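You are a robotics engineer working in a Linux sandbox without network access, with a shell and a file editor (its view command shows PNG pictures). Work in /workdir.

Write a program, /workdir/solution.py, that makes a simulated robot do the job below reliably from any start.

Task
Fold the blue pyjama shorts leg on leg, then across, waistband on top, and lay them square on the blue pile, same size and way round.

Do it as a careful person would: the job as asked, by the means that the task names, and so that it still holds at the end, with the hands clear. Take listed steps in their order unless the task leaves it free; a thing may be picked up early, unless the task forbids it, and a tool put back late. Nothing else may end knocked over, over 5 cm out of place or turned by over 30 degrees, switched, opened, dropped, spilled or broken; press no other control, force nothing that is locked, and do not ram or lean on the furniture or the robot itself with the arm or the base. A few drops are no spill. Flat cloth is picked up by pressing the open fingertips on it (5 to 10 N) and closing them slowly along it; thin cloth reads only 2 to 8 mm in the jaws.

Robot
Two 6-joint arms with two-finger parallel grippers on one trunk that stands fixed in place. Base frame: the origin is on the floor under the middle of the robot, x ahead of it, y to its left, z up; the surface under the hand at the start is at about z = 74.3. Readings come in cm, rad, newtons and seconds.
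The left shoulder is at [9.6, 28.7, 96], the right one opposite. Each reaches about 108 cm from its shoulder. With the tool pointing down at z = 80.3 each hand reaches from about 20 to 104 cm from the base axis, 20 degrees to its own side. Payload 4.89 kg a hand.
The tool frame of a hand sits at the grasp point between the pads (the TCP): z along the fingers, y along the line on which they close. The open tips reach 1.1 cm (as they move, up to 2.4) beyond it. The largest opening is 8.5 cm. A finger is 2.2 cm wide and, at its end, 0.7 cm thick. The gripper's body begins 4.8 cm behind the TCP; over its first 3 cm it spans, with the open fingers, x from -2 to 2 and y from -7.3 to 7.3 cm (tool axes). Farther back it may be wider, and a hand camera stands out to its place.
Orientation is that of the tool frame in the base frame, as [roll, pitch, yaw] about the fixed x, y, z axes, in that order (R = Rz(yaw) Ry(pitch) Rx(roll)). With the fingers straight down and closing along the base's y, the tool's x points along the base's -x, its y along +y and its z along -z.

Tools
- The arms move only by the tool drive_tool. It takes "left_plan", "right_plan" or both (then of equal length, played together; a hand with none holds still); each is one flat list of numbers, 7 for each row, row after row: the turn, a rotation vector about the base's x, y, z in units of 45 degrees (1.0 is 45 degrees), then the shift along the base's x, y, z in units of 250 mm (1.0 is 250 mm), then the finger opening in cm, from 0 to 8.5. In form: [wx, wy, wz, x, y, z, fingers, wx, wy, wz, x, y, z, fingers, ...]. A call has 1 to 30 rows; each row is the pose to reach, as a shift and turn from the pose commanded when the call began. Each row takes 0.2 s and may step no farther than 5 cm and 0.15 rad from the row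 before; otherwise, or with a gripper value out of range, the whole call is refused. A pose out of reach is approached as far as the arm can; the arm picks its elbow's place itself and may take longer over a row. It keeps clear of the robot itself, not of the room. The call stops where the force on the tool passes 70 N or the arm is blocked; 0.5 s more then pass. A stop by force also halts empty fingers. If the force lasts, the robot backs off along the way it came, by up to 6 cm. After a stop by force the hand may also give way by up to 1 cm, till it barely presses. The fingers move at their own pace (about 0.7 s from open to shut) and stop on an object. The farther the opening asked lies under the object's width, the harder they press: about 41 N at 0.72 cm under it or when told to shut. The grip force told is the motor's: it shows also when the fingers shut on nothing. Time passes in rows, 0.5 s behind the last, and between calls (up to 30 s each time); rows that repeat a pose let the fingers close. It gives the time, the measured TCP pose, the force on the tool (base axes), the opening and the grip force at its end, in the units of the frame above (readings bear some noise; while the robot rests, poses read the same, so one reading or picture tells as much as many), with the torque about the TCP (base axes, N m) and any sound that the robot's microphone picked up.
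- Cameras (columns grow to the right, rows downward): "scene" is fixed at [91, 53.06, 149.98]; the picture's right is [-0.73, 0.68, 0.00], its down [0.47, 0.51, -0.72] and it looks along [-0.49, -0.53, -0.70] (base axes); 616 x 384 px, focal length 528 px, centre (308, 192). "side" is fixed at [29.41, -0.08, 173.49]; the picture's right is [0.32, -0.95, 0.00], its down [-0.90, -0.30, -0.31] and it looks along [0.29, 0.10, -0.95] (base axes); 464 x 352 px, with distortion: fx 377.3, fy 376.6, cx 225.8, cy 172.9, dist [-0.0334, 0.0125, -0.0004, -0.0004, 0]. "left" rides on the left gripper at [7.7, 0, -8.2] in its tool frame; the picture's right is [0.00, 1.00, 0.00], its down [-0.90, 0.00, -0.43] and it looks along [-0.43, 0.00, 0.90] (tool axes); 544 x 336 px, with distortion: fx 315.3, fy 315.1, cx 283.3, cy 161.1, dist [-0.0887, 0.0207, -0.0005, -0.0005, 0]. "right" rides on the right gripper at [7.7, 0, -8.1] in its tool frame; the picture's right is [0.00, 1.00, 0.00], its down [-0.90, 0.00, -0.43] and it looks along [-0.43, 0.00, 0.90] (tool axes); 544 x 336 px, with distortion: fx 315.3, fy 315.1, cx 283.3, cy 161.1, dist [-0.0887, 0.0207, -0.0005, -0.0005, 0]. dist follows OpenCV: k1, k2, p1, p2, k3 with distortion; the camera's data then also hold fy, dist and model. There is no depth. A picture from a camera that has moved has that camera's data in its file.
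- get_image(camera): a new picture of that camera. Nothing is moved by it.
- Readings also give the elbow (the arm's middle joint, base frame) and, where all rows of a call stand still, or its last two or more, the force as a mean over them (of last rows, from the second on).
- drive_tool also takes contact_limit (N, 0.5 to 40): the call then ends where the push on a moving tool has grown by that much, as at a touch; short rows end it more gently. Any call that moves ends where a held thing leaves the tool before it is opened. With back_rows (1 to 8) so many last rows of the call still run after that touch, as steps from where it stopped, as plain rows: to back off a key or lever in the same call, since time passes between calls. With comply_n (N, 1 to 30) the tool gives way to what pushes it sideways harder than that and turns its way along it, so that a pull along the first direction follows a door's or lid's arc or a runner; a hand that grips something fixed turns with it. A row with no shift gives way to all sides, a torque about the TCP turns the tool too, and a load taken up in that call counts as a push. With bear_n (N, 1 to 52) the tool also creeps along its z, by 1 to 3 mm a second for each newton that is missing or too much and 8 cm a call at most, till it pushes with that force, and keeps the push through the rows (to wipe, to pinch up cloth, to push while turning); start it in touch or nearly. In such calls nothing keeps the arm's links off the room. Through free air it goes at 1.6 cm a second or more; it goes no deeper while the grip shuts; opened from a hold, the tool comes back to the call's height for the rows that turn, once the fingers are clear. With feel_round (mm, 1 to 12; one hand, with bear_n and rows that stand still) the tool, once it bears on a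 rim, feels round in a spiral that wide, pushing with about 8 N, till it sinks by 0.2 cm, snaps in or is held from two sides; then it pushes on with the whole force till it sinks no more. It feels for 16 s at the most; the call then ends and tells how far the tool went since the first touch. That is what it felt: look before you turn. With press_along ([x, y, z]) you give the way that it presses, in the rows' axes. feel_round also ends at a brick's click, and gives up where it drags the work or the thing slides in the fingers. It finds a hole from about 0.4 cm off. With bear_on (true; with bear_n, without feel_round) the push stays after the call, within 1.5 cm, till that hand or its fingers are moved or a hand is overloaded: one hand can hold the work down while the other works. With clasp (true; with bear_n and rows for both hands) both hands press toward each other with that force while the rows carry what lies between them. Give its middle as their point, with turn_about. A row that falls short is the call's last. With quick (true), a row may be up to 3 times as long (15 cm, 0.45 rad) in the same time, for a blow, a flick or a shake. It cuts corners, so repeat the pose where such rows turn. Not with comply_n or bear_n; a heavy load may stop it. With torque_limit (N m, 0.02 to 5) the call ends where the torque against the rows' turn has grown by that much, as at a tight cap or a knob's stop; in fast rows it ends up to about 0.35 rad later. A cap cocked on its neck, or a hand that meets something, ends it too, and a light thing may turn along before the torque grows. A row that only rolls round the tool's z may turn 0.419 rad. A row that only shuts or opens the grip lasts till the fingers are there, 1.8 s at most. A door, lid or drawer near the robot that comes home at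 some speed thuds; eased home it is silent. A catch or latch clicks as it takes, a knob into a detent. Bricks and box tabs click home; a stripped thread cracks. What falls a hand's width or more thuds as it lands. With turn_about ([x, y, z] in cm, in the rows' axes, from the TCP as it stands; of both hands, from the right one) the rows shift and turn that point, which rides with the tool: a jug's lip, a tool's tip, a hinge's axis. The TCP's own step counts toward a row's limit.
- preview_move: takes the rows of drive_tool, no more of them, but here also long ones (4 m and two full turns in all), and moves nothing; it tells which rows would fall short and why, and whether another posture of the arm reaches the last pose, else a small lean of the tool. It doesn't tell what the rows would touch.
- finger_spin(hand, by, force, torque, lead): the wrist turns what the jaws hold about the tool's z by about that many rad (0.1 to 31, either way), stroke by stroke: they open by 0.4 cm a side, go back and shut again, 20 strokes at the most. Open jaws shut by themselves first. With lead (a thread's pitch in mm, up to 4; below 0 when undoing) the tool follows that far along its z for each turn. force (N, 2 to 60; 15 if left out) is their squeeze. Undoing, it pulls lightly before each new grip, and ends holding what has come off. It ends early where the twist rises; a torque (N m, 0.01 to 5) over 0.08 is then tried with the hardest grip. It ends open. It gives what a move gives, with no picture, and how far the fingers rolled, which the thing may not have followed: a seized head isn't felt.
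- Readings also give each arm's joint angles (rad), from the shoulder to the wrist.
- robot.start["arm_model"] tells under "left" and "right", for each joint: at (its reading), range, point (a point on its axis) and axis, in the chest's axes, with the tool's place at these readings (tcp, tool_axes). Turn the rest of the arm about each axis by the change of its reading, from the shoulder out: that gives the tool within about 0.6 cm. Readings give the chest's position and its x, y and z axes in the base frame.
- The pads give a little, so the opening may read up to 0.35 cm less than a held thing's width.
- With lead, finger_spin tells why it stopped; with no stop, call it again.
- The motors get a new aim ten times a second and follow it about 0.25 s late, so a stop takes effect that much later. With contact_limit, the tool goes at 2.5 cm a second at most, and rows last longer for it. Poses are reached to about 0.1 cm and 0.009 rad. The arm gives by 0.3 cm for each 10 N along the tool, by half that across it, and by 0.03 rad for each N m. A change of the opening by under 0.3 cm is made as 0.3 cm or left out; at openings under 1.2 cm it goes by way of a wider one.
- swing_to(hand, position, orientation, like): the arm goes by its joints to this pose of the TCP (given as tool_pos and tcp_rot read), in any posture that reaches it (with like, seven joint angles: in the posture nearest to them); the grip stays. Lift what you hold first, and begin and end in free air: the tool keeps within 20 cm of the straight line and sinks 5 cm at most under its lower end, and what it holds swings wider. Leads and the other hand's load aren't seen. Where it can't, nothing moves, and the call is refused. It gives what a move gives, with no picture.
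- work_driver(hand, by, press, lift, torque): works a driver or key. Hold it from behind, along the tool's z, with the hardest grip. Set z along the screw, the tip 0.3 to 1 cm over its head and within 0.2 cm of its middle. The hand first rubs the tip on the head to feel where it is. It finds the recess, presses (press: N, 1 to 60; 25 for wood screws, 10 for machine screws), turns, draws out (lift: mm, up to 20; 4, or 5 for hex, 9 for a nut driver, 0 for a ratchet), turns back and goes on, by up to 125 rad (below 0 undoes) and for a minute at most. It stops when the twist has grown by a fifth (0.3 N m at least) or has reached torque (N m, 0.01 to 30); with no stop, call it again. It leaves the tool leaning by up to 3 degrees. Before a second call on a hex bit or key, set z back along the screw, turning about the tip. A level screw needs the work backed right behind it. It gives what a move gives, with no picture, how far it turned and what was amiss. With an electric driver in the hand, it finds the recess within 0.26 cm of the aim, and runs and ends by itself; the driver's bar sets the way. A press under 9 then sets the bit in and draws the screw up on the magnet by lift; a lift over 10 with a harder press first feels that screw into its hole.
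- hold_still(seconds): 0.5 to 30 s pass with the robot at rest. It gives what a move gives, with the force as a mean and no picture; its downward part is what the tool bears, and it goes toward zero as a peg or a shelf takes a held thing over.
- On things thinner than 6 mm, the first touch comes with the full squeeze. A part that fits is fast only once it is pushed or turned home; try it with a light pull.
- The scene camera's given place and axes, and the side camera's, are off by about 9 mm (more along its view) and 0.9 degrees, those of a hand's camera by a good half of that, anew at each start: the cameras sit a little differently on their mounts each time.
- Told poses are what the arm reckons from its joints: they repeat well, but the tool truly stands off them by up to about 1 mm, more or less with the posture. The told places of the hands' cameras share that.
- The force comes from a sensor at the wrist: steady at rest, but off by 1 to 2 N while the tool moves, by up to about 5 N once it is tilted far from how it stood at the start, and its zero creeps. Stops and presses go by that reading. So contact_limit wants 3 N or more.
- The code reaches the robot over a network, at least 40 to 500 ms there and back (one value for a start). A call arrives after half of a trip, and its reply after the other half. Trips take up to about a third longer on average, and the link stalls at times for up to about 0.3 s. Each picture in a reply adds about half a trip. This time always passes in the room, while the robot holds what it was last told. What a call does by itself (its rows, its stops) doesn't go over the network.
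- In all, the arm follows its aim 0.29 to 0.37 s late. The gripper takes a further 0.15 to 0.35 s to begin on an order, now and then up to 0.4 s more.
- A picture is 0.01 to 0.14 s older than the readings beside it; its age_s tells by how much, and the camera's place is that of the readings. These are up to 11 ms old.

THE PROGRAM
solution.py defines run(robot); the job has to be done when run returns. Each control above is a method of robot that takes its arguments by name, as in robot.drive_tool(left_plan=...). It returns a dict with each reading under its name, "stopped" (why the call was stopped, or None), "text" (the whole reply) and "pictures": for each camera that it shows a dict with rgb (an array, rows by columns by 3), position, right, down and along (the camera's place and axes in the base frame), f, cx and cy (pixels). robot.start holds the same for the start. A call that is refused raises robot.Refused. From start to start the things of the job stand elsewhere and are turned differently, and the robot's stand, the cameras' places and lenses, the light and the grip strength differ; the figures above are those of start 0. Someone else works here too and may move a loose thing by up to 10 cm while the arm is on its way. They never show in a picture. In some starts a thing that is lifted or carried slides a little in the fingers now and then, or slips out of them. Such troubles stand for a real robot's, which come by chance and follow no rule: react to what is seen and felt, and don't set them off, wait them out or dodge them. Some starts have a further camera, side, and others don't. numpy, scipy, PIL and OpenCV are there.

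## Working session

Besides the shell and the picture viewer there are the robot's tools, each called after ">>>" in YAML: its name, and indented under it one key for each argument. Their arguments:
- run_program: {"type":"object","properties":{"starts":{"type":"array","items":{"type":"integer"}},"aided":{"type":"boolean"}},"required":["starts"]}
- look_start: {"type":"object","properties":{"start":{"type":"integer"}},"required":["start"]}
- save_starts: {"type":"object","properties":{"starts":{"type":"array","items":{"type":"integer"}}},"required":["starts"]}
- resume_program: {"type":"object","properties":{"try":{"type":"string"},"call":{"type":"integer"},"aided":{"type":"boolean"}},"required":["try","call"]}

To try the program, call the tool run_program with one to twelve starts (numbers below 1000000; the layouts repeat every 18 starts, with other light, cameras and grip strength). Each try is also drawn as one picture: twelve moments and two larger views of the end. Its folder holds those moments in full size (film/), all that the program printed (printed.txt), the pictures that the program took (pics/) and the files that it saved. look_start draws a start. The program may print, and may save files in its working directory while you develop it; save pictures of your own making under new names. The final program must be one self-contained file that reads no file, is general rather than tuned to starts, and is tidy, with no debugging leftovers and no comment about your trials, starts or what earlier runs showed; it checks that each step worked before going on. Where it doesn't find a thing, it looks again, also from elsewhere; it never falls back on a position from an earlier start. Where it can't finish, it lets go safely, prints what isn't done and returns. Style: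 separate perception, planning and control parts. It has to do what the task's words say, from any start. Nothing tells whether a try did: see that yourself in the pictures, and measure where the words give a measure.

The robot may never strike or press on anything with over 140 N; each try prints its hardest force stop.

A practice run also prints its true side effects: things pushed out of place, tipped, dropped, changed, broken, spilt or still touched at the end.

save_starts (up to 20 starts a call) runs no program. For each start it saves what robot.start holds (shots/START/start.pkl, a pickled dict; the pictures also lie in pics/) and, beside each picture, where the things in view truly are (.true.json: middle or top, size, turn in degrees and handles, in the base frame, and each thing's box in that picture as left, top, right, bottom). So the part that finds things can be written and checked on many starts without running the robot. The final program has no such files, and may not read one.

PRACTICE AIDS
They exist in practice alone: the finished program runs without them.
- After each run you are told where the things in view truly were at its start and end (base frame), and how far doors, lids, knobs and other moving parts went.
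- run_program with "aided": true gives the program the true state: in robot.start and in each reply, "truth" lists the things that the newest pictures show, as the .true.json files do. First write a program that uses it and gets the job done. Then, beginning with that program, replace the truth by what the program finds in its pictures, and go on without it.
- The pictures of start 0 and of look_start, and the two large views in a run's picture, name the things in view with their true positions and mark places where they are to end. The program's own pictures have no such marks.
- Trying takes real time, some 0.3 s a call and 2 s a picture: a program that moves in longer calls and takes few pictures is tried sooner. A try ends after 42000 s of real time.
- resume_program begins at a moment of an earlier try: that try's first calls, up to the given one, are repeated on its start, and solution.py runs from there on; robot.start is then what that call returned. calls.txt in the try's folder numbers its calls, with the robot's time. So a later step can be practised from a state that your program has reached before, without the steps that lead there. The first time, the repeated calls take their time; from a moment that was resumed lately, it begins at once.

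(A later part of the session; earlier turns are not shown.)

```bash
cd /workdir/dev; cat src/1_model.py src/2*.py
```

```text
"""Fold the pyjama shorts leg on leg, then across, and lay them on the pile.

Lengths are in cm, angles in degrees, forces in newtons; places are in the base frame.
"""
from contextlib import suppress
from dataclasses import dataclass
from itertools import islice, product

import cv2
import numpy as np
from scipy.optimize import least_squares
from scipy.spatial import cKDTree
from scipy.spatial.transform import Rotation

HANDS = ("left", "right")
OTHER = {"left": "right", "right": "left"}
SIDE = {"left": 1, "right": -1}


class Setback(Exception):
    """A step did not have the effect that it should have had."""


class NotInView(Setback):
    """No picture shows what was looked for."""


# ======================================================================================
# Geometry, and models of the garment and the robot
# ======================================================================================

def unit(v):
    return v / np.linalg.norm(v, axis=-1, keepdims=True)


def distance(p, q):
    return np.linalg.norm(np.subtract(p, q), axis=-1)


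def toward(angle):
    return np.array([np.cos(np.radians(angle)), np.sin(np.radians(angle))])


def bearing(v):
    return np.degrees(np.arctan2(v[1], v[0]))


def wrap(angle, about=0.0):
    return (angle - about + 180) % 360 - 180 + about


@dataclass
class Frame:
    """A place and a heading on the table. Its axes are 'ahead' and 'left'."""
    origin: np.ndarray
    heading: float

    @property
    def axes(self):
        return np.array([toward(self.heading), toward(self.heading + 90)])

    def world(self, points):
        return self.origin + np.asarray(points) @ self.axes

    def local(self, points):
        return (points - self.origin) @ self.axes.T

    def moved(self, ahead, left=0.0, turn=0.0):
        return Frame(self.world((ahead, left)), self.heading + turn)

    def blend(self, other, share):
        return Frame(self.origin + share * (other.origin - self.origin),
                     self.heading + share * wrap(other.heading - self.heading))


def trace(polygon, spacing=0.2):
    """Evenly spaced points round a polygon."""
    return np.vstack([np.linspace(p, q, int(distance(p, q) / spacing) + 1, endpoint=False)
                      for p, q in zip(polygon, np.roll(polygon, -1, axis=0))])


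# The outline of folded shorts, from the corner where the waistband meets the lengthwise fold.
# 'Ahead' points from the cross fold to the waistband.
FOLDED = np.array([(0, 0), (-0.2, -19.1), (-4, -19.2), (-7.2, -21), (-7.1, -28.7), (-8.4, -30.3),
                   (-23.5, -29), (-27, -27.4), (-27.5, -25), (-26.6, 0.2)])
FOLDED_MIDDLE = (-13.5, -15.2)
FOLDED_WIDTH = 31.5
PILE_HEIGHT = 3.0
WAIST_WIDTH = 35.5
LENGTH = 47.0           # from the waistband to the hems
CROSS_FOLD = 26.0       # from the waistband
HEM_GAP = 3.0           # between legs that lie side by side, so that one hand spans both their edges
HEM_TO_HEM = 64.0       # between the hands, when they hold the outer hem corners taut
WAIST_SPAN = 29.5       # likewise for the ends of the waistband

# A pose is an array: the point between the fingertips, the yaw (at 0 the camera is on the
# robot's side of the hand), the lean (where the fingers point, as a level vector in degrees)
# and the opening.
XY, Z, TIP, YAW, LEAN, GAP = slice(0, 2), 2, slice(0, 3), 3, slice(4, 6), 6
OPEN = 8.5
DOWN = np.diag([-1.0, 1.0, -1.0])
CAMERA = np.array([7.7, 0.0, -8.2])
ARM_BASE = {hand: np.array([6.0, 42.0 * SIDE[hand], 96.0]) for hand in HANDS}
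UPPER_ARM, FOREARM, WRIST_OFFSET, WRIST_LINK, TOOL_LENGTH = 42.5, 39.2, 13.4, 10.0, 24.2


def pose(xy, z, yaw, lean=(0, 0), gap=0.0):
    return np.array([*xy, z, yaw, *lean, gap], float)


def shifted(old, by=(0, 0), up=0.0, gap=None):
    return pose(old[XY] + by, old[Z] + up, old[YAW], old[LEAN], old[GAP] if gap is None else gap)


def tip_reach(gap):
    """How far the fingertips stand beyond the TCP; they swing on a parallel linkage."""
    return np.sqrt(5.7 ** 2 - (gap / 2 - 0.6) ** 2) - 3.3


def lean_matrix(lean):
    return Rotation.from_rotvec(lean @ [[0, -1, 0], [1, 0, 0]], degrees=True).as_matrix()


def tool_frame(poses):
    """TCP and tool axes of one pose or of many."""
    yaw = Rotation.from_rotvec(poses[..., YAW, None] * [0, 0, 1], degrees=True).as_matrix()
    axes = lean_matrix(poses[..., LEAN]) @ yaw @ DOWN
    return poses[..., TIP] - axes[..., 2] * tip_reach(poses[..., GAP, None]), axes


def arm_bearing(hand, xy):
    """Direction of the plane in which an arm bends when its wrist is over xy."""
    way = (xy - ARM_BASE[hand][XY]).T
    return bearing(way) + SIDE[hand] * np.degrees(np.arcsin(np.minimum(1, WRIST_OFFSET / np.hypot(*way))))


def pose_of_tool(hand, tcp, axes, gap):
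    fingers = axes[:, 2]
    lean = toward(bearing(fingers)) * np.degrees(np.arccos(np.clip(-fingers[Z], -1, 1)))
    yaw = bearing(-(lean_matrix(lean).T @ axes)[:, 0])
    tip = tcp + fingers * tip_reach(gap)
    return pose(tip[XY], tip[Z], wrap(yaw, arm_bearing(hand, tip[XY])), lean, gap)


class Posture:
    """An arm at a series of poses: its stretch, its wrist roll, and its body as balls."""

    def __init__(self, hand, poses):
        tcp, axes = tool_frame(np.atleast_2d(poses))
        base, fingers, up = ARM_BASE[hand], axes[..., 2], np.array([0.0, 0.0, 1.0])
        wrist = tcp - TOOL_LENGTH * fingers
        out = np.c_[toward(arm_bearing(hand, wrist[:, XY])).T, np.zeros(len(wrist))]
        outboard = SIDE[hand] * np.cross(up, out)
        link = SIDE[hand] * unit(np.cross(fingers, outboard))
        knuckle = wrist - WRIST_LINK * link
        cuff = knuckle + WRIST_OFFSET * outboard
        self.stretch = distance(cuff, base)
        self.roll = np.degrees(np.arctan2((link * axes[..., 1]).sum(1), -(link * axes[..., 0]).sum(1)))
        bend = (UPPER_ARM ** 2 + self.stretch ** 2 - FOREARM ** 2) / (2 * UPPER_ARM * self.stretch)
        rise = np.arcsin((cuff - base)[:, Z] / self.stretch) + np.arccos(np.clip(bend, -1, 1))
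        elbow = base + UPPER_ARM * (np.cos(rise)[:, None] * out + np.sin(rise)[:, None] * up)
        camera = tcp + axes @ CAMERA
        links = [(base - WRIST_OFFSET * outboard, elbow - WRIST_OFFSET * outboard, 6.0, 9),
                 (elbow - (WRIST_OFFSET + 2) * outboard, elbow, 6.6, 4),
                 (elbow, cuff, 5.0, 9),
                 (cuff + 2 * outboard, knuckle, 4.5, 4),
                 (knuckle - 2 * link, wrist, 4.5, 4),
                 (wrist - 2 * fingers, tcp - 9 * fingers, 4.5, 5),
                 (tcp + axes @ [0, -5, -6], tcp + axes @ [0, 5, -6], 2.5, 4),
                 (camera, camera - 2 * fingers, 3.0, 2)]
        self.balls = np.concatenate([np.linspace(p, q, n, axis=1) for p, q, _, n in links], axis=1)
        self.radii = np.concatenate([np.full(n, radius) for _, _, radius, n in links])


# ======================================================================================
# Perception
# ======================================================================================

def disc(radius):
    return cv2.getStructuringElement(cv2.MORPH_ELLIPSE, (2 * radius + 1, 2 * radius + 1))


def grid(low, high, cell):
    x, y = np.meshgrid(np.arange(low[0], high[0], cell), np.arange(low[1], high[1], cell),
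                       indexing="ij")
    return np.dstack([x, y])


class View:
    """A picture from a hand camera: where it shows cloth, and where the robot is in the way."""

    def __init__(self, picture, hand, poses, mount):
        self.lens = np.array([[picture["f"], 0, picture["cx"]],
                              [0, picture.get("fy", picture["f"]), picture["cy"]], [0, 0, 1]], float)
        self.distortion = np.array(picture.get("dist", np.zeros(5)), float)
        self.told_eye = np.array(picture["position"], float)
        self.told_axes = np.column_stack([picture[k] for k in ("right", "down", "along")])
        self.correct(mount)
        self.hand = hand
        rgb = cv2.GaussianBlur(picture["rgb"].astype(np.float32), (0, 0), 0.8)
        pale = rgb[rgb[..., 0] >= np.percentile(rgb[..., 0], 90)]
        self.rgb = rgb / np.median(pale, axis=0)
        red, blue = self.rgb[..., 0], self.rgb[..., 2]
        self.cloth = cv2.morphologyEx(np.uint8(blue - red > 0.16 * (blue + red + 0.05)),
                                      cv2.MORPH_OPEN, disc(1))
        self.clear = self._clear_of_robot(hand, poses, doubt=0.4 if mount.any() else 0.8)

    def correct(self, mount):
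        """Allow for the camera's shift and turn on its mount."""
        self.eye = self.told_eye + self.told_axes @ mount[:3]
        self.axes = self.told_axes @ Rotation.from_rotvec(mount[3:], degrees=True).as_matrix()

    def _clear_of_robot(self, hand, poses, doubt):
        clear = np.zeros_like(self.cloth)
        clear[2:-2, 2:-2] = 1
        tcp, axes = tool_frame(poses[hand])
        gap = poses[hand][GAP]
        for side in (1, -1):
            finger = [(x, side * (gap / 2 + y), z)
                      for z, half, thick in ((tip_reach(gap) + doubt, 1.1, 1.0), (-5, 1.8, 3.2))
                      for x in (-half - doubt, half + doubt) for y in (-doubt, thick + doubt)]
            pixels = self.project(tcp + finger @ axes.T)
            cv2.fillConvexPoly(clear, cv2.convexHull(pixels.astype(np.int32)), 0)
        arm = Posture(OTHER[hand], poses[OTHER[hand]])
        shell = unit(np.array([d for d in product((-1.0, 0, 1), repeat=3) if any(d)]))
        for ball, radius in zip(arm.balls[0], arm.radii + 1):
            if (ball - self.eye) @ self.axes[:, 2] > radius + 3:
                pixels = self.project(ball + radius * shell)
                cv2.fillConvexPoly(clear, cv2.convexHull(pixels.astype(np.int32)), 0)
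        return clear

    def project(self, points):
        seen = (points - self.eye) @ self.axes
        x, y = np.moveaxis(np.clip(seen[..., :2] / np.maximum(seen[..., 2:], 1e-3), -2, 2), -1, 0)
        k1, k2, p1, p2, k3 = self.distortion
        r = x * x + y * y
        gain = 1 + r * (k1 + r * (k2 + r * k3))
        bent = np.stack([x * gain + 2 * p1 * x * y + p2 * (r + 2 * x * x),
                         y * gain + 2 * p2 * x * y + p1 * (r + 2 * y * y)], axis=-1)
        return bent * self.lens.diagonal()[:2] + self.lens[:2, 2]

    def sample(self, image, places, z):
        """The image's values at a grid of places on the level z."""
        pixels = self.project(np.dstack([places, np.full(places.shape[:2], z)]))
        return cv2.remap(np.float32(image), np.float32(pixels), None, cv2.INTER_LINEAR)

    def edge_rays(self):
        """Rays in the camera's axes to the visible edges of cloth."""
        edge = self.cloth - cv2.erode(self.cloth, disc(1))
        rows, columns = np.nonzero(edge & cv2.erode(self.clear, disc(2)))
        if len(rows) < 50:
            return np.empty((0, 3))
        flat = cv2.undistortPoints(np.float64(np.c_[columns, rows])[:, None], self.lens, self.distortion)
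        return np.c_[flat[:, 0], np.ones(len(flat))]

    def locate(self, rays, z):
        rays = rays @ self.axes.T
        return self.eye[XY] + rays[:, XY] * (z - self.eye[Z]) / rays[:, Z, None]


def estimate_mount(groups, z):
    """A camera's error on its mount. The views of a group share their eye, so they must agree."""
    groups = [[(view, view.edge_rays()) for view in group] for group in groups]
    pairs = [(a, b) for group in groups for a, b in product(group, group)
             if a is not b and len(a[1]) and len(b[1])]
    mount = np.zeros(6)

    def misfit(trial, matches):
        errors = [trial / 0.5]
        for view, rays, other, other_rays, normals in matches:
            view.correct(trial)
            other.correct(trial)
            errors.append(3 * ((view.locate(rays, z) - other.locate(other_rays, z)) * normals).sum(1))
        return np.concatenate(errors)

    for gate in (2.5, 1.5, 0.8, 0.4, 0.25):
        matches = []
        for (view, rays), (other, other_rays) in pairs:
            view.correct(mount)
            other.correct(mount)
            points, edge = view.locate(rays[::4], z), other.locate(other_rays, z)
            gaps, near = cKDTree(edge).query(points, k=12)
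            shared = other.sample(other.clear, points[None], z)[0] > 0.9
            good = shared & (gaps[:, 0] < gate)
            if good.sum() < 0.4 * shared.sum() - 5:
                raise Setback("the pictures for the calibration disagree")
            spread = edge[near[good]] - edge[near[good]].mean(1, keepdims=True)
            normals = np.linalg.eigh(spread.transpose(0, 2, 1) @ spread)[1][..., 0]
            matches.append((view, rays[::4][good], other, other_rays[near[good, 0]], normals))
        mount = least_squares(misfit, mount, args=(matches,)).x
    return mount


@dataclass
class Corner:
    tip: np.ndarray
    inward: float       # bearing of the bisector
    angle: float        # between the two edges


@dataclass
class Patch:
    """A connected piece of cloth as seen from above."""
    points: np.ndarray  # fill it, one to a cell
    edge: np.ndarray    # those on its visible outline
    whole: bool         # no part of the outline is hidden
    shadow: np.ndarray  # how much darker each point is than the cloth on both sides of it
    CELL = 0.2

    @property
    def area(self):
        return len(self.points) * self.CELL ** 2

    @property
    def middle(self):
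        return self.points.mean(0)

    def corner(self, outward, near=None, within=14):
        """The corner that stands out farthest along a bearing."""
        points = self.points if near is None else self.points[distance(self.points, near) < within]
        if len(points) == 0:
            raise Setback("the corner is not where it was")
        for _ in range(2):
            extent = points @ toward(outward)
            tip = points[(extent > extent.max() - 0.3) & (distance(points, points[extent.argmax()]) < 2)].mean(0)
            around = self.points[distance(self.points, tip) < 6]
            outward = bearing(tip - around.mean(0))
            points = around[distance(around, tip) < 3]
        return Corner(tip, wrap(outward + 180), 360 * len(around) * self.CELL ** 2 / (np.pi * 6 ** 2))

    def corner_again(self, old):
        """A corner that was seen before; it is sought farther afield if it has left its place."""
        corner = self.corner(old.inward + 180, old.tip, within=4 + distance(self.points, old.tip).min())
        if distance(corner.tip, old.tip) < 3 and corner.angle < 200:
            return corner
        return self.corner(old.inward + 180, old.tip)

    def sharp_corner(self, outward, near=None, within=14):
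        """A corner along a bearing; where a plain edge faces that way, one of its ends."""
        return min((self.corner(outward + turn, near, within) for turn in (0, 20, -20, 40, -40)),
                   key=lambda corner: max(corner.angle, 135))


def find_patches(views, z, middle, radius, without=None):
    """The pieces of cloth round a place, largest first; a polygon may be left out."""
    low = np.asarray(middle) - radius
    places = grid(low, low + 2 * np.asarray(radius), Patch.CELL)
    votes, shadows, weights = np.zeros((3, *places.shape[:2]))
    for view in views:
        layers = np.dstack([view.cloth, view.clear, np.log(view.rgb[..., 2] + 0.02)])
        cloth, clear, light = cv2.split(view.sample(layers, places, z))
        slant = distance(places, view.eye[XY]) / (view.eye[Z] - z)
        weight = (clear > 0.99) / (0.1 + slant ** 2) ** 2
        votes += weight * cloth
        shadows += weight * cv2.morphologyEx(cv2.GaussianBlur(light, (0, 0), 1.9), cv2.MORPH_BLACKHAT, disc(7))
        weights += weight
    mask = np.uint8(votes > weights / 2)
    if without is not None:
        cv2.fillPoly(mask, [np.int32((without - low)[:, ::-1] / Patch.CELL)], 0)
    mask = cv2.morphologyEx(mask, cv2.MORPH_OPEN, disc(1))
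    hidden = cv2.dilate(np.uint8(weights == 0), disc(2), borderType=cv2.BORDER_CONSTANT, borderValue=1)
    patches = []
    for contour in cv2.findContours(mask, cv2.RETR_EXTERNAL, cv2.CHAIN_APPROX_NONE)[0]:
        if cv2.contourArea(contour) * Patch.CELL ** 2 > 20:
            inside = np.nonzero(cv2.drawContours(np.zeros_like(mask), [contour], 0, 1, cv2.FILLED) & mask)
            rim = contour[:, 0, 1], contour[:, 0, 0]
            seen = hidden[rim] == 0
            patches.append(Patch(places[inside], places[rim][seen], seen.mean() > 0.98,
                                 shadows[inside] / weights[inside]))
    return sorted(patches, key=lambda patch: -patch.area)


def fit_outline(outline, patch, headings=range(0, 360, 30)):
    """The frame that lays a model outline best on a patch, and the mean gap that remains."""
    model, edge = trace(outline, 0.7), cKDTree(patch.edge)
    fits = []
    for heading in headings:
        frame = Frame(np.zeros(2), heading)
        frame.origin = patch.middle - frame.world(model.mean(0))
        for scale in np.geomspace(6, 0.5, 30):
            gaps, near = edge.query(frame.world(model))
            weight = 1 / (1 + (gaps / scale) ** 2)
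            centre, target = (np.average(p, axis=0, weights=weight) for p in (model, patch.edge[near]))
            m = (weight * (model - centre).T) @ (patch.edge[near] - target)
            frame = Frame(np.zeros(2), bearing([m[0, 0] + m[1, 1], m[0, 1] - m[1, 0]]))
            frame.origin = target - frame.world(centre)
        fits.append((frame, np.minimum(gaps, 3).mean()))
    return min(fits, key=lambda fit: fit[1])


def find_pile(views, z, near):
    """The frame of the pile's outline, or None if no patch near that place has it."""
    fits = [fit_outline(FOLDED, patch) for patch in find_patches(views, z, near, (32, 32)) if patch.area > 500]
    log("pilefit", [fit[1] for fit in fits])
    return next((frame for frame, misfit in fits if misfit < 0.8), None)


def find_pinch_spots(shorts, front, offset):
    """Places well inside a heap and beyond the table's front edge, from one side of the heap to its middle."""
    depth = np.minimum(cKDTree(shorts.edge).query(shorts.points)[0], front.local(shorts.points)[:, 0] - 2)
    inner = shorts.points[depth >= min(2, depth.max())]
    return inner[cKDTree(inner).query(shorts.middle + np.outer((1, 0.7, 0), offset @ front.axes))[1]]


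def find_hem_corners(shorts, heading):
    """The outer corners of the hems, of shorts whose waistband lies ahead."""
    return {hand: shorts.corner(heading + 130 * SIDE[hand]) for hand in HANDS}


def find_wide_corners(shorts, heading):
    """Two corners of shorts that lie stretched along a diagonal: the apex ahead, and the end far from it."""
    corners = {hand: shorts.corner(heading + 100 * SIDE[hand]) for hand in HANDS}
    apex = shorts.corner(heading)
    corners[min(HANDS, key=lambda hand: distance(corners[hand].tip, apex.tip))] = apex
    return corners


def find_waist_corners(shorts, heading):
    """The ends of a straight edge ahead that is about as long as the waistband, or None."""
    outline = cKDTree(shorts.edge)
    for turn in (0, 15, -15, 30, -30):
        near = shorts.middle + 15 * toward(heading + turn)
        corners = {hand: shorts.corner(heading + turn + 30 * SIDE[hand], near, within=26) for hand in HANDS}
        left, right = corners.values()
        if (26.5 < distance(left.tip, right.tip) < 41 and max(left.angle, right.angle) < 160
                and abs(wrap(bearing(left.tip - right.tip) - 90 - heading)) < 40
                and outline.query(np.linspace(left.tip, right.tip))[0].max() < 4):
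            return corners
    return None


def find_waistband(shorts, heading):
    """The frame at the top of the open shorts' line of symmetry, or None if no waistband lies there."""
    outline, best, axis = cKDTree(shorts.edge), 0.8, None
    for turn in np.arange(-36, 37, 1.5):
        frame = Frame(shorts.middle, heading + turn)
        edge = frame.local(shorts.edge[::3])
        band, hips, rim = (edge[edge[:, 0] > edge[:, 0].max() - depth] for depth in (3.5, 8, 12))
        if np.ptp(band[:, 1]) < 27 or not 33 < np.ptp(hips[:, 1]) < 48:
            continue
        for left in (rim[:, 1].min() + rim[:, 1].max()) / 2 + np.arange(-1.5, 1.6, 0.25):
            misfit = np.minimum(outline.query(frame.world(rim * (1, -1) + (0, 2 * left)))[0], 1.5).mean()
            if misfit < best:
                best, axis = misfit, frame.moved(0, left)
    if not axis:
        return None
    along, across = axis.local(shorts.points).T
    return axis.moved(along[np.abs(across) < 3].max())


def find_legs(shorts, heading):
    """The waistband and the inner corners of the hems, or None unless the legs lie side by side."""
    waist = shorts.area > 1500 and find_waistband(shorts, heading)
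    if not waist:
        return None
    along, across = waist.local(shorts.points).T
    hem = max(along[np.abs(across - 7 * side) < 7].min() for side in SIDE.values())
    section = np.sort(across[(np.abs(across) < 16) & (np.abs(along - hem - 5) < 0.3)])
    slits = (section[1:] + section[:-1])[np.diff(section) > 0.6] / 2
    log("# legs", round(shorts.area), round(hem), np.diff(section).max().round(1))
    if hem > -35 or len(slits) == 0:
        return None
    slit, tips = min(slits, key=abs), {}
    for hand in HANDS:
        out = SIDE[hand] * (across - slit)
        tip = np.where((out > 0) & (out < 12), along + 0.7 * out, 0).argmin()
        seam = out[(out > 0) & (np.abs(along - along[tip] - 3) < 0.3)].min(initial=out[tip])
        tips[hand] = waist.world((along[tip], slit + SIDE[hand] * min(out[tip], seam + 1)))
    return (waist, tips) if abs(np.subtract(*tips.values()) @ waist.axes[0]) < 7 else None


def find_long_fold(shorts, heading):
    """The frame at the waist end of the fold, or None unless the shorts lie neatly leg on leg."""
    top, bottom = (shorts.corner(heading + turn).tip for turn in (45, 135))
    log("# halved", round(shorts.area), distance(top, bottom).round(1))
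    if not (1090 < shorts.area < 1340 and 42 < distance(top, bottom) < 51):
        return None
    fold = Frame(top, bearing(top - bottom))
    along, across = fold.local(shorts.points).T
    hollow = -min(across[np.abs(along + way) < 1].max() for way in range(3, 40, 3))
    plain = (along < -7) & (across < -5) & (cKDTree(shorts.edge).query(shorts.points)[0] > 2.5)
    crease = np.percentile(shorts.shadow[plain], 99.5)
    log("#", hollow.round(1), np.ptp(across[along > -4]).round(1), np.ptp(across).round(1), crease.round(2))
    neat = hollow < 1.5 and crease < 0.19 and 16.5 < np.ptp(across[along > -4]) < 23 and 27.3 < np.ptp(across) < 30.3
    return fold if neat else None


def lies_square(stack, pile):
    """Whether the outline of pile and shorts together is still that of the pile."""
    outline = pile.local(stack.edge)
    beyond = np.r_[outline.max(0) - FOLDED.max(0), FOLDED.min(0) - outline.min(0)]
    log("# beyond", beyond.round(1))
    return np.abs(beyond).max() < 2.3


def find_table_edges(views, z, inside):
    """The table's front edge as a frame that points across the table, and the table's depth."""
    places = grid((5, inside[1] - 50), (150, inside[1] + 50), 0.5)
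    front, back = [], []
    for view in views:
        usable = view.clear & (1 - cv2.dilate(view.cloth, disc(14)))
        shade, seen = np.moveaxis(view.sample(np.dstack([view.rgb[..., 2], usable]), places, z), -1, 0)
        step = np.abs(np.log((shade[4:] + 0.02) / (shade[:-4] + 0.02))) > 0.2
        step &= (seen[4:] > 0.99) & (seen[:-4] > 0.99)
        for column in range(places.shape[1]):
            hits = places[2:-2, column][step[:, column]]
            front.extend(hits[hits[:, 0] < inside[0]][-1:] - [1, 0])
            back.extend(hits[hits[:, 0] > inside[0]][:1] + [1, 0])
    if min(len(front), len(back)) < 60:
        raise Setback("the table's edges are not in view")

    def best_line(points, heading):
        offsets = np.sort(np.array(points) @ toward(heading))
        counts = np.searchsorted(offsets, offsets + 1.5) - np.arange(len(offsets))
        return counts.max(), heading, offsets[counts.argmax() + counts.max() // 2]

    _, heading, offset = max(best_line(front, heading) for heading in np.arange(-30, 30, 0.5))
    return Frame(offset * toward(heading), heading), best_line(back, heading)[2] - offset


def find_plants(views, z, front, depth):
    """Places on the table above which every view that covers them shows leaves."""
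    places = front.world(grid((0, -110), (depth, 130), 1.0))
    free = np.zeros(places.shape[:2], bool)
    leafy = {hand: free.copy() for hand in HANDS}
    for view in views:
        red, green, blue = np.moveaxis(cv2.blur(view.rgb, (5, 5)), -1, 0)
        leaves = np.uint8((green > 1.25 * blue) & (green > red) & (blue < 0.3))
        leaves = cv2.dilate(cv2.morphologyEx(leaves, cv2.MORPH_OPEN, disc(1)), disc(6))
        hit, seen = np.moveaxis(view.sample(np.dstack([leaves, view.clear]), places, z + 20), -1, 0)
        leafy[view.hand] |= (seen > 0.99) & (hit > 0.5)
        free |= (seen > 0.99) & (hit < 0.5)
    return places[leafy["left"] & leafy["right"] & ~free]
```

```bash
cd /workdir/dev; cat src/3*.py
```

```text
# ======================================================================================
# Planning
# ======================================================================================

MIN_STRETCH, MAX_STRETCH, FULL_STRETCH = 17.0, 79.0, 81.9
UPRIGHT_REACH = 90.0    # on the table, with the fingers straight down
LEANT_REACH = 104.0     # with them leant as far as a pinch allows
WIDEST_SPAN = 57.0      # between the hands while they lay the shorts down
MAX_ROLL = 168.0
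PLANT_HEIGHT = 53.0
SWING_ROWS = 5


def interpolate(start, moves, step):
    """Rows of poses for each hand that takes part, through a series of moves."""
    hands = [hand for hand in HANDS if any(hand in move for move in moves)]
    rows = {hand: [start[hand]] for hand in hands}
    for move in moves:
        legs = {hand: (rows[hand][-1], move.get(hand, rows[hand][-1])) for hand in hands}
        count = 1
        for a, b in legs.values():
            turn = np.linalg.norm((b - a)[YAW:GAP])
            travel = distance(tool_frame(a)[0], tool_frame(b)[0])
            count = max(count, int(np.ceil(max(travel / step, turn / 7.5))))
        for hand, (a, b) in legs.items():
            rows[hand].extend(np.linspace(a, b, count + 1)[1:])
    return {hand: np.array(poses[1:]) for hand, poses in rows.items()}


def eased(start, poses):
    """Rows averaged over about one swing of hanging cloth, so that they don't set it swinging."""
    padded = np.vstack([[start] * (SWING_ROWS - 1), poses, [poses[-1]] * (SWING_ROWS - 1)])
    return np.lib.stride_tricks.sliding_window_view(padded, SWING_ROWS, axis=0).mean(-1)


def within_reach(hand, wanted, limit=MAX_STRETCH):
    """The pose, with the fingers leant from or to the shoulder as far as the reach demands."""
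    leans = sorted(range(-50, 81, 2), key=abs)
    options = np.tile(wanted, (len(leans), 1))
    options[:, LEAN] += np.outer(leans, unit(wanted[XY] - ARM_BASE[hand][XY]))
    stretch = Posture(hand, options).stretch
    return options[np.abs(stretch - np.clip(stretch, MIN_STRETCH + 5, limit)).argmin()]


def at_ease(hand, wanted):
    """The pose with the wrist drawn a little toward its own shoulder."""
    return within_reach(hand, pose(wanted[XY], wanted[Z], wanted[YAW],
                                   15 * unit(wanted[XY] - ARM_BASE[hand][XY]), wanted[GAP]))


def viewpoint(xy, z, yaw, tilt, lean=(0, 0)):
    """The pose that has the camera at a place, looking `tilt` ahead of straight down."""
    aimed = pose(xy, z, yaw, (tilt - 25.6) * toward(yaw) + lean, OPEN)
    tcp, axes = tool_frame(aimed)
    aimed[TIP] += aimed[TIP] - (tcp + axes @ CAMERA)
    return aimed


def drawn_in(hand, poses, limit=MAX_STRETCH):
    """The poses, moved together toward the shoulder until all are in reach."""
    poses = np.array(poses)
    while Posture(hand, poses).stretch.max() > limit:
        poses[..., XY] += unit(ARM_BASE[hand][XY] - np.atleast_2d(poses)[0, XY])
    return poses


def plan_overview(z, apart):
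    """Moves that show the cameras the table from its front edge to its far left corner."""
    return [{hand: viewpoint((46, SIDE[hand] * apart / 2), z + 63, yaw, tilt) for hand, yaw in zip(HANDS, yaws)}
            for yaws, tilt in (((38, 58), 64), ((0, 0), 38), ((0, 0), 5))]


def plan_calibration(targets, z):
    """Groups of moves; within a group each camera turns about its own eye, above its target."""
    groups = []
    for height, aims in ((38, ((-85, 25), (-85, 0), (85, 0), (85, 25))), (25, ((85, 0), (-85, 0)))):
        poses = {}
        for hand, xy in targets.items():
            out = arm_bearing(hand, xy)
            poses[hand] = drawn_in(hand, [viewpoint(xy, z + height, out + yaw, 10, lean * toward(out))
                                          for yaw, lean in aims])
        groups.append([dict(zip(poses, both)) for both in zip(*poses.values())])
    return groups


@dataclass
class Table:
    """The room that there is to work in."""
    z: float
    front: Frame            # on the front edge, level with the left end of the pile
    depth: float
    plants: np.ndarray

    def margin(self, start, moves):
        """The least room (cm) left by a series of moves: to the reach, the other arm and the room."""
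        rows = interpolate(start, [{**start, **moves[0]}, *moves[1:]], 6)
        left, right = arms = [Posture(hand, rows[hand]) for hand in HANDS]
        apart = distance(left.balls[:, :, None], right.balls[:, None]) - left.radii[:, None] - right.radii
        margins = [apart.min() - 3]
        for arm in arms:
            margins += [FULL_STRETCH - arm.stretch.max(), arm.stretch.min() - MIN_STRETCH,
                        (MAX_ROLL - np.abs(arm.roll).max()) / 5,
                        (arm.balls[..., Z] - arm.radii).min() - self.z - 0.5,
                        self.depth - 2 - (self.front.local(arm.balls[..., XY])[..., 0] + arm.radii).max()]
            if len(self.plants):
                beside = cKDTree(self.plants).query(arm.balls[..., XY])[0] - 2
                over = arm.balls[..., Z] - self.z - PLANT_HEIGHT
                margins.append((np.hypot(beside.clip(0), over.clip(0)) - arm.radii).min())
        return min(margins)

    def choose(self, start, options):
        """The first series of moves that has room."""
        needed = min(0, self.margin(start, [start]) - 0.2)
        for moves in options:
            if self.margin(start, moves) >= needed:
                return moves
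        raise Setback("the arms have no room for the next move")

    def route(self, start, move):
        """The move, made with both hands together, or else with one after the other."""
        return self.choose(start, [[move], *([{hand: move[hand]}, move] for hand in move)])

    def at(self, hand, a, b, height, yaw, gap=0.0, lean=0.0):
        """A pose `a` beyond the front edge and `b` left of the pile, leant as the reach demands."""
        xy = self.front.world((a, b))
        return within_reach(hand, pose(xy, self.z + height, self.front.heading + yaw,
                                       lean * unit(xy - ARM_BASE[hand][XY]), gap))

    def aside(self, hand):
        """Where an idle hand waits."""
        return self.at(hand, *{"left": (12, 58), "right": (20, -20)}[hand], 27, 0, OPEN)

    def above(self, hand, place, height):
        """A pose from which a hand's camera looks down on a place."""
        wanted = viewpoint(place.world((-0.25 * height, 0)), self.z + height, place.heading, 22)
        return within_reach(hand, drawn_in(hand, wanted, MAX_STRETCH + 6))


def place_workspace(table):
    """The front middle of the free room beside the pile, where both hands reach."""
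    ahead = np.clip(37 - table.front.origin[0], 3, 12)
    for left in range(34, 21, -1):
        near = table.front.moved(ahead, left)
        if distance(near.world((2, 18)), ARM_BASE["right"][XY]) < 96:
            break
    return near


def grasp_options(wanted, most_twist):
    """Pairs of a hover and the pinches under it, those first that are least leant and turned."""
    changes = sorted(product((0, 180), range(50, -51, -10), range(-most_twist, most_twist + 1, 15)),
                     key=lambda change: np.abs(change) @ (0.15, 1, 1.5))
    options = []
    for hand, p in wanted.items():
        yaws = [wrap(p[YAW] + flip + twist, arm_bearing(hand, p[XY])) for flip, _, twist in changes]
        poses = np.array([pose(p[XY], p[Z] + 0.02 * abs(lean), yaw, lean * toward(yaw), p[GAP])
                          for yaw, (_, lean, _) in zip(yaws, changes)])
        arm = Posture(hand, poses)
        usable = np.flatnonzero((arm.stretch < MAX_STRETCH + 1) & (np.abs(arm.roll) < MAX_ROLL - 20))
        options.append([(rank, poses[rank]) for rank in usable[:16]])
    pairings = sorted(product(*options), key=lambda ranked: sum(rank for rank, _ in ranked))
    for up, ranked in product((12, 5), pairings):
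        grasps = {hand: p for hand, (_, p) in zip(wanted, ranked)}
        yield [{hand: within_reach(hand, shifted(p, -up * np.radians(p[LEAN]), up, OPEN))
                for hand, p in grasps.items()}, grasps]


def plan_grasps(table, start, wanted):
    return table.choose(start, grasp_options(wanted, most_twist=75))


def plan_corner_grasps(table, start, corners, deeper, band_heading):
    """Pinches across corners, or else along the waistband, which would keep a pinched corner's point."""
    def grasp(hand, corner):
        if band_heading is None:
            return pose(corner.tip + (2.2 + deeper) * toward(corner.inward), table.z + 0.15, corner.inward, gap=5)
        spot = Frame(corner.tip, band_heading).world((-2 - deeper, -SIDE[hand] * (2.6 + deeper)))
        return pose(spot, table.z + 0.15, band_heading, gap=4.5)

    return plan_grasps(table, start, {hand: grasp(hand, corner) for hand, corner in corners.items()})


# Ways for open fingers to leave the cloth, as steps of (outward, upward).
SLIDE_OFF = ((1.5, 0.3), (3, 1), (3.5, 4), (3, 9))
LIFT_OFF = ((2.5, 4), (8, 9))


def plan_leaving(poses, ways, path=SLIDE_OFF):
    """Moves that draw hands off the cloth, each along its bearing."""
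    moves = [{hand: within_reach(hand, shifted(poses[hand], out * toward(way), up)) for hand, way in ways.items()}
             for out, up in path]
    return [*moves[:-1], {hand: at_ease(hand, p) for hand, p in moves[-1].items()}]


def plan_line(table, middle, span, height, yaw=35, lean=0, like=None):
    """Both hands level, on either side of a frame; turned inward by `yaw`, or else as in the poses `like`."""
    return {hand: within_reach(hand, pose(middle.world((0, SIDE[hand] * span / 2)), table.z + height,
                                          like[hand][YAW] if like else middle.heading - SIDE[hand] * yaw,
                                          lean * middle.axes[0]))
            for hand in HANDS}


# Ways to draw cloth that hangs from the left hand on to the table, as steps of (leftward, height, yaw).
SHORT_TRAIL = ((-10, 60, 0), (-5, 42, 0), (38, 17, -30))
LONG_TRAIL = ((-19, 66, 0), (39, 23, -30))

# Cloth that hangs between the hands is drawn on to the table away from the robot, or toward it.
# Each entry: way back from where its far end is to lie, height.
LAY_AWAY = ((10, 20), (27, 50), (50, 51), (49, 48), (32, 36), (2, 4))
LAY_TOWARD = ((25, 52), (5, 51), (6, 47), (42, 24), (54, 4.5))


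def plan_laying(table, start, far_end, span, path):
    last_way = table.front.local(far_end.world([(0, -28), (0, 28)]))[:, 0].min() - 6
    path = [(min(way, last_way) if height < 30 else way, height) for way, height in path]
    return table.choose(start, ([plan_line(table, far_end.moved(-max(way, short), -right * way), span, height,
                                           lean=25 + steeper * height, like=like) for way, height in path]
                                for like, right, short, steeper
                                in product((start, None), (0, 0.1, 0.2), (0, 5, 9), (0, -0.5, 0.5))))


def crowding(pile, line):
    """By how much a line on the table comes closer to the pile than it should."""
    outline = np.float32(pile.world(FOLDED))
    return max(0, *(3 + cv2.pointPolygonTest(outline, tuple(point), True) for point in trace(line, 3)))


def overreach(place, limit):
    """By how much a place is too far for the right hand, which has the longer way."""
    return max(0, distance(place, ARM_BASE["right"][XY]) - limit)


def place_laying(table, pile):
    """Where to begin laying the shorts toward the robot: in reach, and clear of the pile and the plants."""
    ahead = max(3, 32 - table.front.world((0, 35))[0])
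    options = []
    for short, left, turn in product(range(0, 15), range(24, 42), range(-14, 7, 4)):
        far_end = table.front.moved(ahead - short, left, turn).moved(57)
        right_side = far_end.world([(-10, -18), (-30, -26), (-40, -30), (-50, -30)])
        cost = short + 0.2 * abs(left - 34) + 0.25 * abs(turn + 2)
        options.append((cost + 3 * crowding(pile, right_side) + 2 * overreach(right_side[0], LEANT_REACH - 6), far_end))
    for _, far_end in sorted(options, key=lambda option: option[0]):
        if (distance(table.plants[:, None], far_end.world([(0, 30), (-6, 30)])) > 2).all():
            moves = [plan_line(table, far_end.moved(-way), WIDEST_SPAN, height, lean=25)
                     for way, height in ((25, 50), (4, 50), (25, 30))]
            if table.margin(moves[0], moves) >= 0:
                return far_end
    raise Setback("there is no room to lay the shorts out")


def place_waistband(table, pile):
    """Where to lay the waistband, so that the shorts lie beside the pile with both ends in reach."""
    ahead = max(2, 32 - table.front.world((0, 32))[0])
    options = []
    for left, turn in product(range(24, 36), range(-10, 11)):
        hems = table.front.moved(ahead, left, turn)
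        right_side = hems.world([(LENGTH, -18), (35, -24), (0, -27)])
        strain = overreach(right_side[0], LEANT_REACH - 1) + overreach(hems.origin, UPRIGHT_REACH)
        options.append((0.1 * abs(left - 32) + 0.1 * abs(turn) + 2 * crowding(pile, right_side) + strain, hems))
    return min(options, key=lambda option: option[0])[1].moved(LENGTH)


def place_joint(waist, tips):
    """Where the inner corners of the hems are to meet: half way, or as far left as the right hand reaches."""
    for share in np.linspace(0.5, 0, 6):
        joint = tips["right"] + share * (tips["left"] - tips["right"])
        if not overreach(joint, UPRIGHT_REACH):
            break
    return Frame(joint, bearing(waist.origin - joint))


def plan_sliding(table, start, tips, joint):
    """The way to the inner corners of the hems, the poses that press on them, and the shifts to a frame."""
    shifts = {hand: joint.world((0, SIDE[hand] * HEM_GAP / 2)) - tips[hand] for hand in HANDS}

    def option(lean, turn):
        end = {hand: within_reach(hand, pose(joint.world((2.8, SIDE[hand] * (HEM_GAP / 2 + 2.2))), table.z + 0.7,
                                             joint.heading - SIDE[hand] * turn,
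                                             -SIDE[hand] * lean * joint.axes[1], 1.5)) for hand in HANDS}
        down = {hand: shifted(p, -shifts[hand]) for hand, p in end.items()}
        return [{hand: within_reach(hand, shifted(p, 6 * SIDE[hand] * joint.axes[1], 12))
                 for hand, p in down.items()}, down, end]

    return *table.choose(start, (option(*o) for o in product((25, 35, 45), (90, 70, 50))))[:2], shifts


# Held by their centre line, the shorts are swung to the right, then drawn on to the table to the left.
# Each entry: the line's place (ahead, left, turn), the heights of its waist end and its hem end,
# and how far the fingers trail.
HALVING = (((0, -20, 12), (35, 27), 0), ((-1, -38, 28), (25, 28), 0), ((-2, -27, 5), (19.5, 18.5), 0.3),
           ((0, -4, 0), (3, 3), 1), ((0, 0, 0), (1.2, 1.2), 1))


def plan_halving(table, grasps, span, end, lean):
    """Moves from two pinches on the centre line, that at the waist first, till the line lies along `end`."""
    waist, hem = (p[XY] for p in grasps.values())
    line = Frame((waist + hem) / 2, bearing(waist - hem))

    def hands_at(frame, heights, trail, length=span):
        half = np.sqrt(length ** 2 - np.ptp(heights) ** 2) / 2
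        return {hand: within_reach(hand, pose(frame.world((way * half, 0)), table.z + height,
                                              frame.heading + 180 * round((p[YAW] - line.heading) / 180),
                                              (lean - trail * (lean / 2 + 30)) * frame.axes[1]))
                for (hand, p), way, height in zip(grasps.items(), (1, -1), heights)}

    return [hands_at(line.moved(0, -4), (22, 20), 0, min(span, distance(waist, hem) - 1)),
            *(hands_at(end.moved(*place), heights, trail) for place, heights, trail in HALVING)]


def place_halving(table, grasps, span):
    """Where to lay the halved shorts, and how far to lean the fingers so that the arms pass each other."""
    waist, hem = (p[XY] for p in grasps.values())
    for turn, left, lean in product((0, 10, 20, 30, -10, 40), (-2, -4, 2, 6), (0, 20, 40, 60)):
        foot = Frame(hem, bearing(waist - hem)).moved(0, left, turn)
        overhang = -table.front.local(foot.world([(-7, 0), (-8, -23)]))[:, 0].min()
        end = foot.moved(max(0, overhang) + span / 2)
        moves = plan_halving(table, grasps, span, end, lean)
        if table.margin(grasps, moves + plan_leaving(moves[-1], dict.fromkeys(HANDS, end.heading + 90))) >= 0:
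            return end, lean
    raise Setback("there is no room to fold leg on leg")


def plan_centre_grasps(table, start, *ends):
    """The way to the frames at the waist and the hems, the pinches there, and where to lay their line."""
    for most_twist, hands in product((0, 15), (HANDS, HANDS[::-1])):
        wanted = {hand: pose(end.origin, table.z + 0.2, end.heading, gap=OPEN) for hand, end in zip(hands, ends)}
        options = (moves for moves in grasp_options(wanted, most_twist) if table.margin(moves[0], moves) >= 0)
        for hover, grasps in islice(options, 4):
            with suppress(Setback):
                return table.route(start, hover), grasps, place_halving(table, grasps, LENGTH - 8)
    raise Setback("the hands do not reach both ends of the centre line")


def place_cross_fold(shorts, long_fold):
    """The middle of the line to fold across, set so that the shorts come out as wide as the pile."""
    frame = min((long_fold.moved(0, 0, -skew) for skew in np.arange(2, 6.1, 0.5)),
                key=lambda option: abs(np.ptp(option.local(shorts.edge)[:, 1]) - FOLDED_WIDTH))
    along, across = frame.local(shorts.points).T
    return frame.moved(along[np.abs(across + 8) < 1].max() - CROSS_FOLD, (across.min() + across.max()) / 2)


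def plan_cross_grasps(table, start, shorts, fold):
    along, across = fold.local(shorts.points).T
    across = across[np.abs(along) < 1.5]
    ends = {"left": across.max() - 2.1, "right": across.min() + 3.4}
    wanted = {hand: pose(fold.world((0, end)), table.z + 0.4, fold.heading - 90 * SIDE[hand], gap=OPEN)
              for hand, end in ends.items()}
    return table.choose(start, (moves for most_twist in (15, 30) for moves in grasp_options(wanted, most_twist)))


def plan_stacking(table, grasps, fold, pile):
    """Moves that carry the shorts by the cross fold to the pile's far edge, and moves that lay them down.

    They are laid toward the robot without dragging, which would shift the pile. Where the left arm falls
    short of the far edge, its hand keeps to the left and low, so that the cloth slants on to the pile.
    """
    edge = pile.moved(0, FOLDED_MIDDLE[1])

    def hands_at(frame, height, lean, slant=0):
        return {hand: within_reach(hand, pose(frame.world(fold.local(p[XY])),
                                              table.z + PILE_HEIGHT + height - 1.2 * SIDE[hand] * slant,
                                              p[YAW] + wrap(frame.heading - fold.heading),
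                                              (lean, -7 * SIDE[hand]) @ frame.axes), FULL_STRETCH - 1.5)
                for hand, p in grasps.items()}

    def path(far, first, lean):
        slant = np.clip((1 - far) / 5, 0, 1.2)
        top, touch, rest = (edge.moved(ahead + 1.4 * share, 3.3 * share, 7 * share)
                            for ahead, share in ((far, slant), (min(0, far - 1), 0.8 * slant), (-9, 0.5 * slant)))
        moves = [*(hands_at(fold.blend(top, share), 27, 40 * share, slant) for share in np.linspace(first, 1, 5)),
                 hands_at(top, 22.5, 40, slant), hands_at(touch, 19.5, 40, slant), hands_at(rest, 16.5, 40),
                 hands_at(edge.moved(-22.5 - slant), 3.5, lean), hands_at(edge.moved(-24 - slant), 1.6, lean)]
        return moves + plan_leaving(moves[-1], dict.fromkeys(HANDS, pile.heading + 180))

    options = product((4, 2, *np.arange(0, -7, -0.5)), (0, 0.3), (35, 25, 10, -5))
    moves = table.choose(grasps, (path(*option) for option in options))
    return moves[:5], moves[5:10]


# Where folded shorts tend to stand up, in the pile's frame: waistband, hems and cross fold.
PATS = ((-2.5, -5), (-2, -14), (-11, -24.5), (-25, -21), (-25, -8))
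```

```bash
cd /workdir/dev; cat src/4*.py src/6*.py; cat tail.py hooks.py mk.py
```

```text
# ======================================================================================
# Control
# ======================================================================================

GIVE = 0.03     # cm that the arm yields for each newton along the tool
EMPTY = 0.05    # shut jaws that read less hold nothing


class Arms:
    """Drives the hands through poses, and reads their senses."""

    def __init__(self, robot):
        self.robot = robot
        self.reading = robot.start
        self.gap = {hand: OPEN for hand in HANDS}
        self.mount = {hand: np.zeros(6) for hand in HANDS}
        self.holding = set()

    def _tool(self, hand):
        return (np.array(self.reading[f"{hand}_tool_pos"], float),
                Rotation.from_euler("xyz", self.reading[f"{hand}_tcp_rot"]).as_matrix())

    @property
    def poses(self):
        return {hand: pose_of_tool(hand, *self._tool(hand), self.gap[hand]) for hand in HANDS}

    @property
    def span(self):
        return distance(*(p[TIP] for p in self.poses.values()))

    def push(self, hand):
        return self.reading[f"{hand}_contact_force"][Z]

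    def thickness(self, hand):
        return self.reading[f"{hand}_opening"]

    def look(self, hand):
        picture = self.robot.get_image(camera=hand)["pictures"][hand]
        return View(picture, hand, self.poses, self.mount[hand])

    def _drive(self, rows, **options):
        plans = {}
        for hand, poses in rows.items():
            (tcp, axes), (tcps, all_axes) = self._tool(hand), tool_frame(poses)
            turns = Rotation.from_matrix(all_axes @ axes.T).as_rotvec(degrees=True)
            plans[f"{hand}_plan"] = np.c_[turns / 45, (tcps - tcp) / 25, poses[:, GAP]].ravel().tolist()
        try:
            self.reading = self.robot.drive_tool(**plans, **options)
        except self.robot.Refused as refusal:
            raise Setback(f"a move was refused: {refusal}") from refusal
        self.gap.update({hand: poses[-1, GAP] for hand, poses in rows.items()})

    def check_grips(self):
        for hand in sorted(self.holding):
            if self.thickness(hand) < EMPTY:
                raise Setback(f"there is no cloth in the {hand} hand")

    def move(self, *moves, step=4.5):
        """Pass through the moves (poses by hand), and make sure that the hands arrive."""
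        rows = interpolate(self.poses, moves, step)
        count = len(next(iter(rows.values())))
        wide_turn = any(np.ptp(poses[:, YAW:GAP], axis=0).sum() > 165 for poses in rows.values())
        carrying = count > 1 and self.holding & set(rows)
        for part in np.array_split(np.arange(count), np.ceil(count / (20 if wide_turn else 26))):
            self._drive({hand: eased(self.poses[hand], poses[part]) if carrying else poses[part]
                         for hand, poses in rows.items()})
            self.check_grips()
            misses = np.max([distance(poses[part, TIP], self.poses[hand][TIP]) for hand, poses in rows.items()], 0)
            stop = self.reading["stopped"] or ""
            if "left the tool" in stop:     # cloth fell from a hand that was not meant to hold it
                rest = range(part[misses.argmin()], count)
                self.move(*({hand: poses[row] for hand, poses in rows.items()} for row in rest))
                return
            if misses[-1] > 1.5:
                raise Setback(f"a hand did not arrive {stop}")

    def feel(self, move, force=3.5):
        """Move slowly until something resists."""
        self._drive({hand: poses[:30] for hand, poses in interpolate(self.poses, [move], 0.5).items()},
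                    contact_limit=force)

    def press(self, targets, force, clearance):
        """Set the fingertips down near these poses and press with a force; returns the surfaces' heights."""
        self.move({hand: shifted(p, up=clearance + 3) for hand, p in targets.items()},
                  {hand: shifted(p, up=clearance) for hand, p in targets.items()}, step=3.5)
        rest = {hand: self.push(hand) for hand in targets}
        if max(rest.values()) > 12:
            raise Setback("something is in the way of the fingers")
        if clearance < 2.5:
            self.move(targets, step=0.7)
        for attempt in range(10):
            pushes = {hand: self.push(hand) - rest[hand] for hand in targets}
            amiss = {hand: push - force for hand, push in pushes.items() if abs(push - force) > 0.3 * force}
            if not amiss:
                return {hand: self.poses[hand][Z] + GIVE * push for hand, push in pushes.items()}
            if clearance >= 2.5 and attempt % 3 == 0 and max(pushes.values()) < 1.5:
                self.feel({hand: shifted(p, up=-clearance) for hand, p in targets.items()})
            else:
                self.move({hand: shifted(self.poses[hand], up=1.2 * GIVE * excess)
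                           for hand, excess in amiss.items()})
        raise Setback("the fingertips found nothing to press on")

    def pinch(self, grasps, force=6.5, clearance=2.0):
        """Press the open fingertips on the cloth and close them along it; returns the hands that missed."""
        self.press(grasps, force, clearance)
        pressed = {hand: self.poses[hand] for hand in grasps}
        rows = {hand: np.array([shifted(p, gap=gap) for gap in np.linspace(p[GAP], 1.6, 6)])
                for hand, p in pressed.items()}
        for poses in rows.values():
            poses[-1, Z] += GIVE * (force - 3)
            poses[::2, YAW] += 0.8      # rows that only close the fingers would wait for them
        self._drive(rows)
        self.reading = self.robot.drive_tool(**{f"{hand}_plan": [0.0] * 7 for hand in grasps})
        self.gap.update(dict.fromkeys(grasps, 0.0))
        missed = [hand for hand in grasps if self.thickness(hand) < EMPTY]
        self.holding |= set(grasps) - set(missed)
        if missed:
            self.move({hand: shifted(self.poses[hand], up=4) for hand in missed})
        return missed

    def tighten(self, longest, slack):
        """Draw the hands apart until the cloth between them is taut, then ease it."""
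        left, right = self.poses.values()
        way = unit(left[XY] - right[XY])

        def apart(by):
            return {hand: shifted(p, SIDE[hand] * way * by / 2) for hand, p in self.poses.items()}

        for _ in range(4):
            self.feel(apart(longest - self.span), force=3)
            self.check_grips()
            pull = -sum(SIDE[hand] * way @ self.reading[f"{hand}_contact_force"][XY] for hand in HANDS) / 2
            if pull > 1.3 or self.span > longest - 0.5:
                break
        self.move(apart(-slack))

    def release(self, ways, gap=4.0, path=SLIDE_OFF):
        """Open the fingers a little, and draw them off the cloth along these bearings."""
        self.holding -= set(ways)
        self.move({hand: shifted(self.poses[hand], gap=gap) for hand in ways})
        with suppress(Setback):     # the cloth is free even if one arm holds up the other
            self.move(*plan_leaving(self.poses, ways, path))


def run(robot):
    job = Job(robot)
    try:
        job.do()
    except Setback as setback:
        print(f"Not done: the shorts do not lie folded on the pile, because {setback}.")
        job.give_up()
    else:
        print("Done: the shorts lie folded on the pile.")


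# ---- dev wrapper
import pickle, time, traceback, inspect, builtins
def log(*a):
    with open("log.txt", "a") as f: builtins.print(*a, file=f)
np.set_printoptions(precision=2, suppress=True, linewidth=200)
class Spy:
    def __init__(s, robot): s.r = robot; s.start = robot.start; s.Refused = robot.Refused; s.n = 0; s.t0 = time.time(); s.truth = None; s.job = None; s.tag = ""; s.note(robot.start)
    def where(s): return "/".join(f.function for f in inspect.stack(0)[::-1] if f.filename == inspect.stack(0)[0].filename and f.function not in ("run", "where", "_drive", "drive_tool", "get_image", "look", "go", "<module>"))
    def note(s, r):
        for t in r.get("truth") or []:
            if "lies_open" in t: s.truth = t
    def drive_tool(s, **kw):
        r = s.r.drive_tool(**kw); s.n += 1
        n = len(kw.get("left_plan", kw.get("right_plan"))) // 7
        log(f"{s.n} t={r['t']:.0f} {s.tag}:{s.where()} n={n}", *(f"| {h[0]} {np.array(r[h+'_tool_pos'])} F{np.array(r[h+'_contact_force'])} w{r[h+'_opening']} g{r[h+'_gripper_force']}" for h in HANDS if h + "_plan" in kw), "STOP " + r["stopped"][:70] if r["stopped"] else "")
        with open("text.txt", "a") as f: f.write(f"--- {s.n}\n{r['text']}\n")
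        return r
    def get_image(s, camera):
        r = s.r.get_image(camera=camera); s.n += 1; s.note(r); j = s.job
        d = dict(r, where=s.where(), poses=j.arms.poses, mount=j.arms.mount.get(camera))
        pickle.dump(d, open(f"r{s.n:03d}_{camera}_{s.tag or s.where().split('/')[-1]}.pkl", "wb")); return r
    def __getattr__(s, k): s.n += 1; return getattr(s.r, k)
def run(robot):
    spy = Spy(robot)
    try: go(spy)
    except Exception as e: log(traceback.format_exc()); builtins.print(repr(e)[:200])
    log("real", time.time() - spy.t0)
class Enough(Exception): pass
TAGS = dict(survey="survey", spread="wide", untangle="pick", take_far_corners="pick", take_trailing_end="trail", lay_open="open", lay_down="legs", join_legs="join", close_legs="join", fold_leg_on_leg="halve", fold_on_to_pile="cross", inspect_pile="end")
def hooked(spy, limit):
    j = spy.job = Job(spy); arms = j.arms
    def hook(name, tag):
        old = getattr(j, name)
        def new(*a):
            if name in ("spread",) and arms.reading["t"] > limit: raise Enough
            before, spy.tag = spy.tag, tag; r = old(*a)
            if name == "survey": log(j.table.z, j.table.front, j.table.depth, len(j.table.plants), j.table.plants.mean(0), j.pile)
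            spy.tag = before
            return r
        setattr(j, name, new)
    for name, tag in TAGS.items():
        if hasattr(j, name): hook(name, tag)
    return j
# mk.py exp.py starts... -> solution.py
import sys,glob,pickle
sig=[float(pickle.load(open(f'/workdir/shots/{s}/start.pkl','rb'))['pictures']['scene']['position'][0]) for s in sys.argv[2:]]
src=''.join(open(f).read() for f in sorted(glob.glob('/workdir/dev/src/[1-5]*.py')))
open('/workdir/solution.py','w').write(src+open('/workdir/dev/tail.py').read()+open('/workdir/dev/hooks.py').read()+f'SIG={sig}\nSTARTS={list(map(int,sys.argv[2:]))}\n'+open('/workdir/dev/'+sys.argv[1]).read())
```

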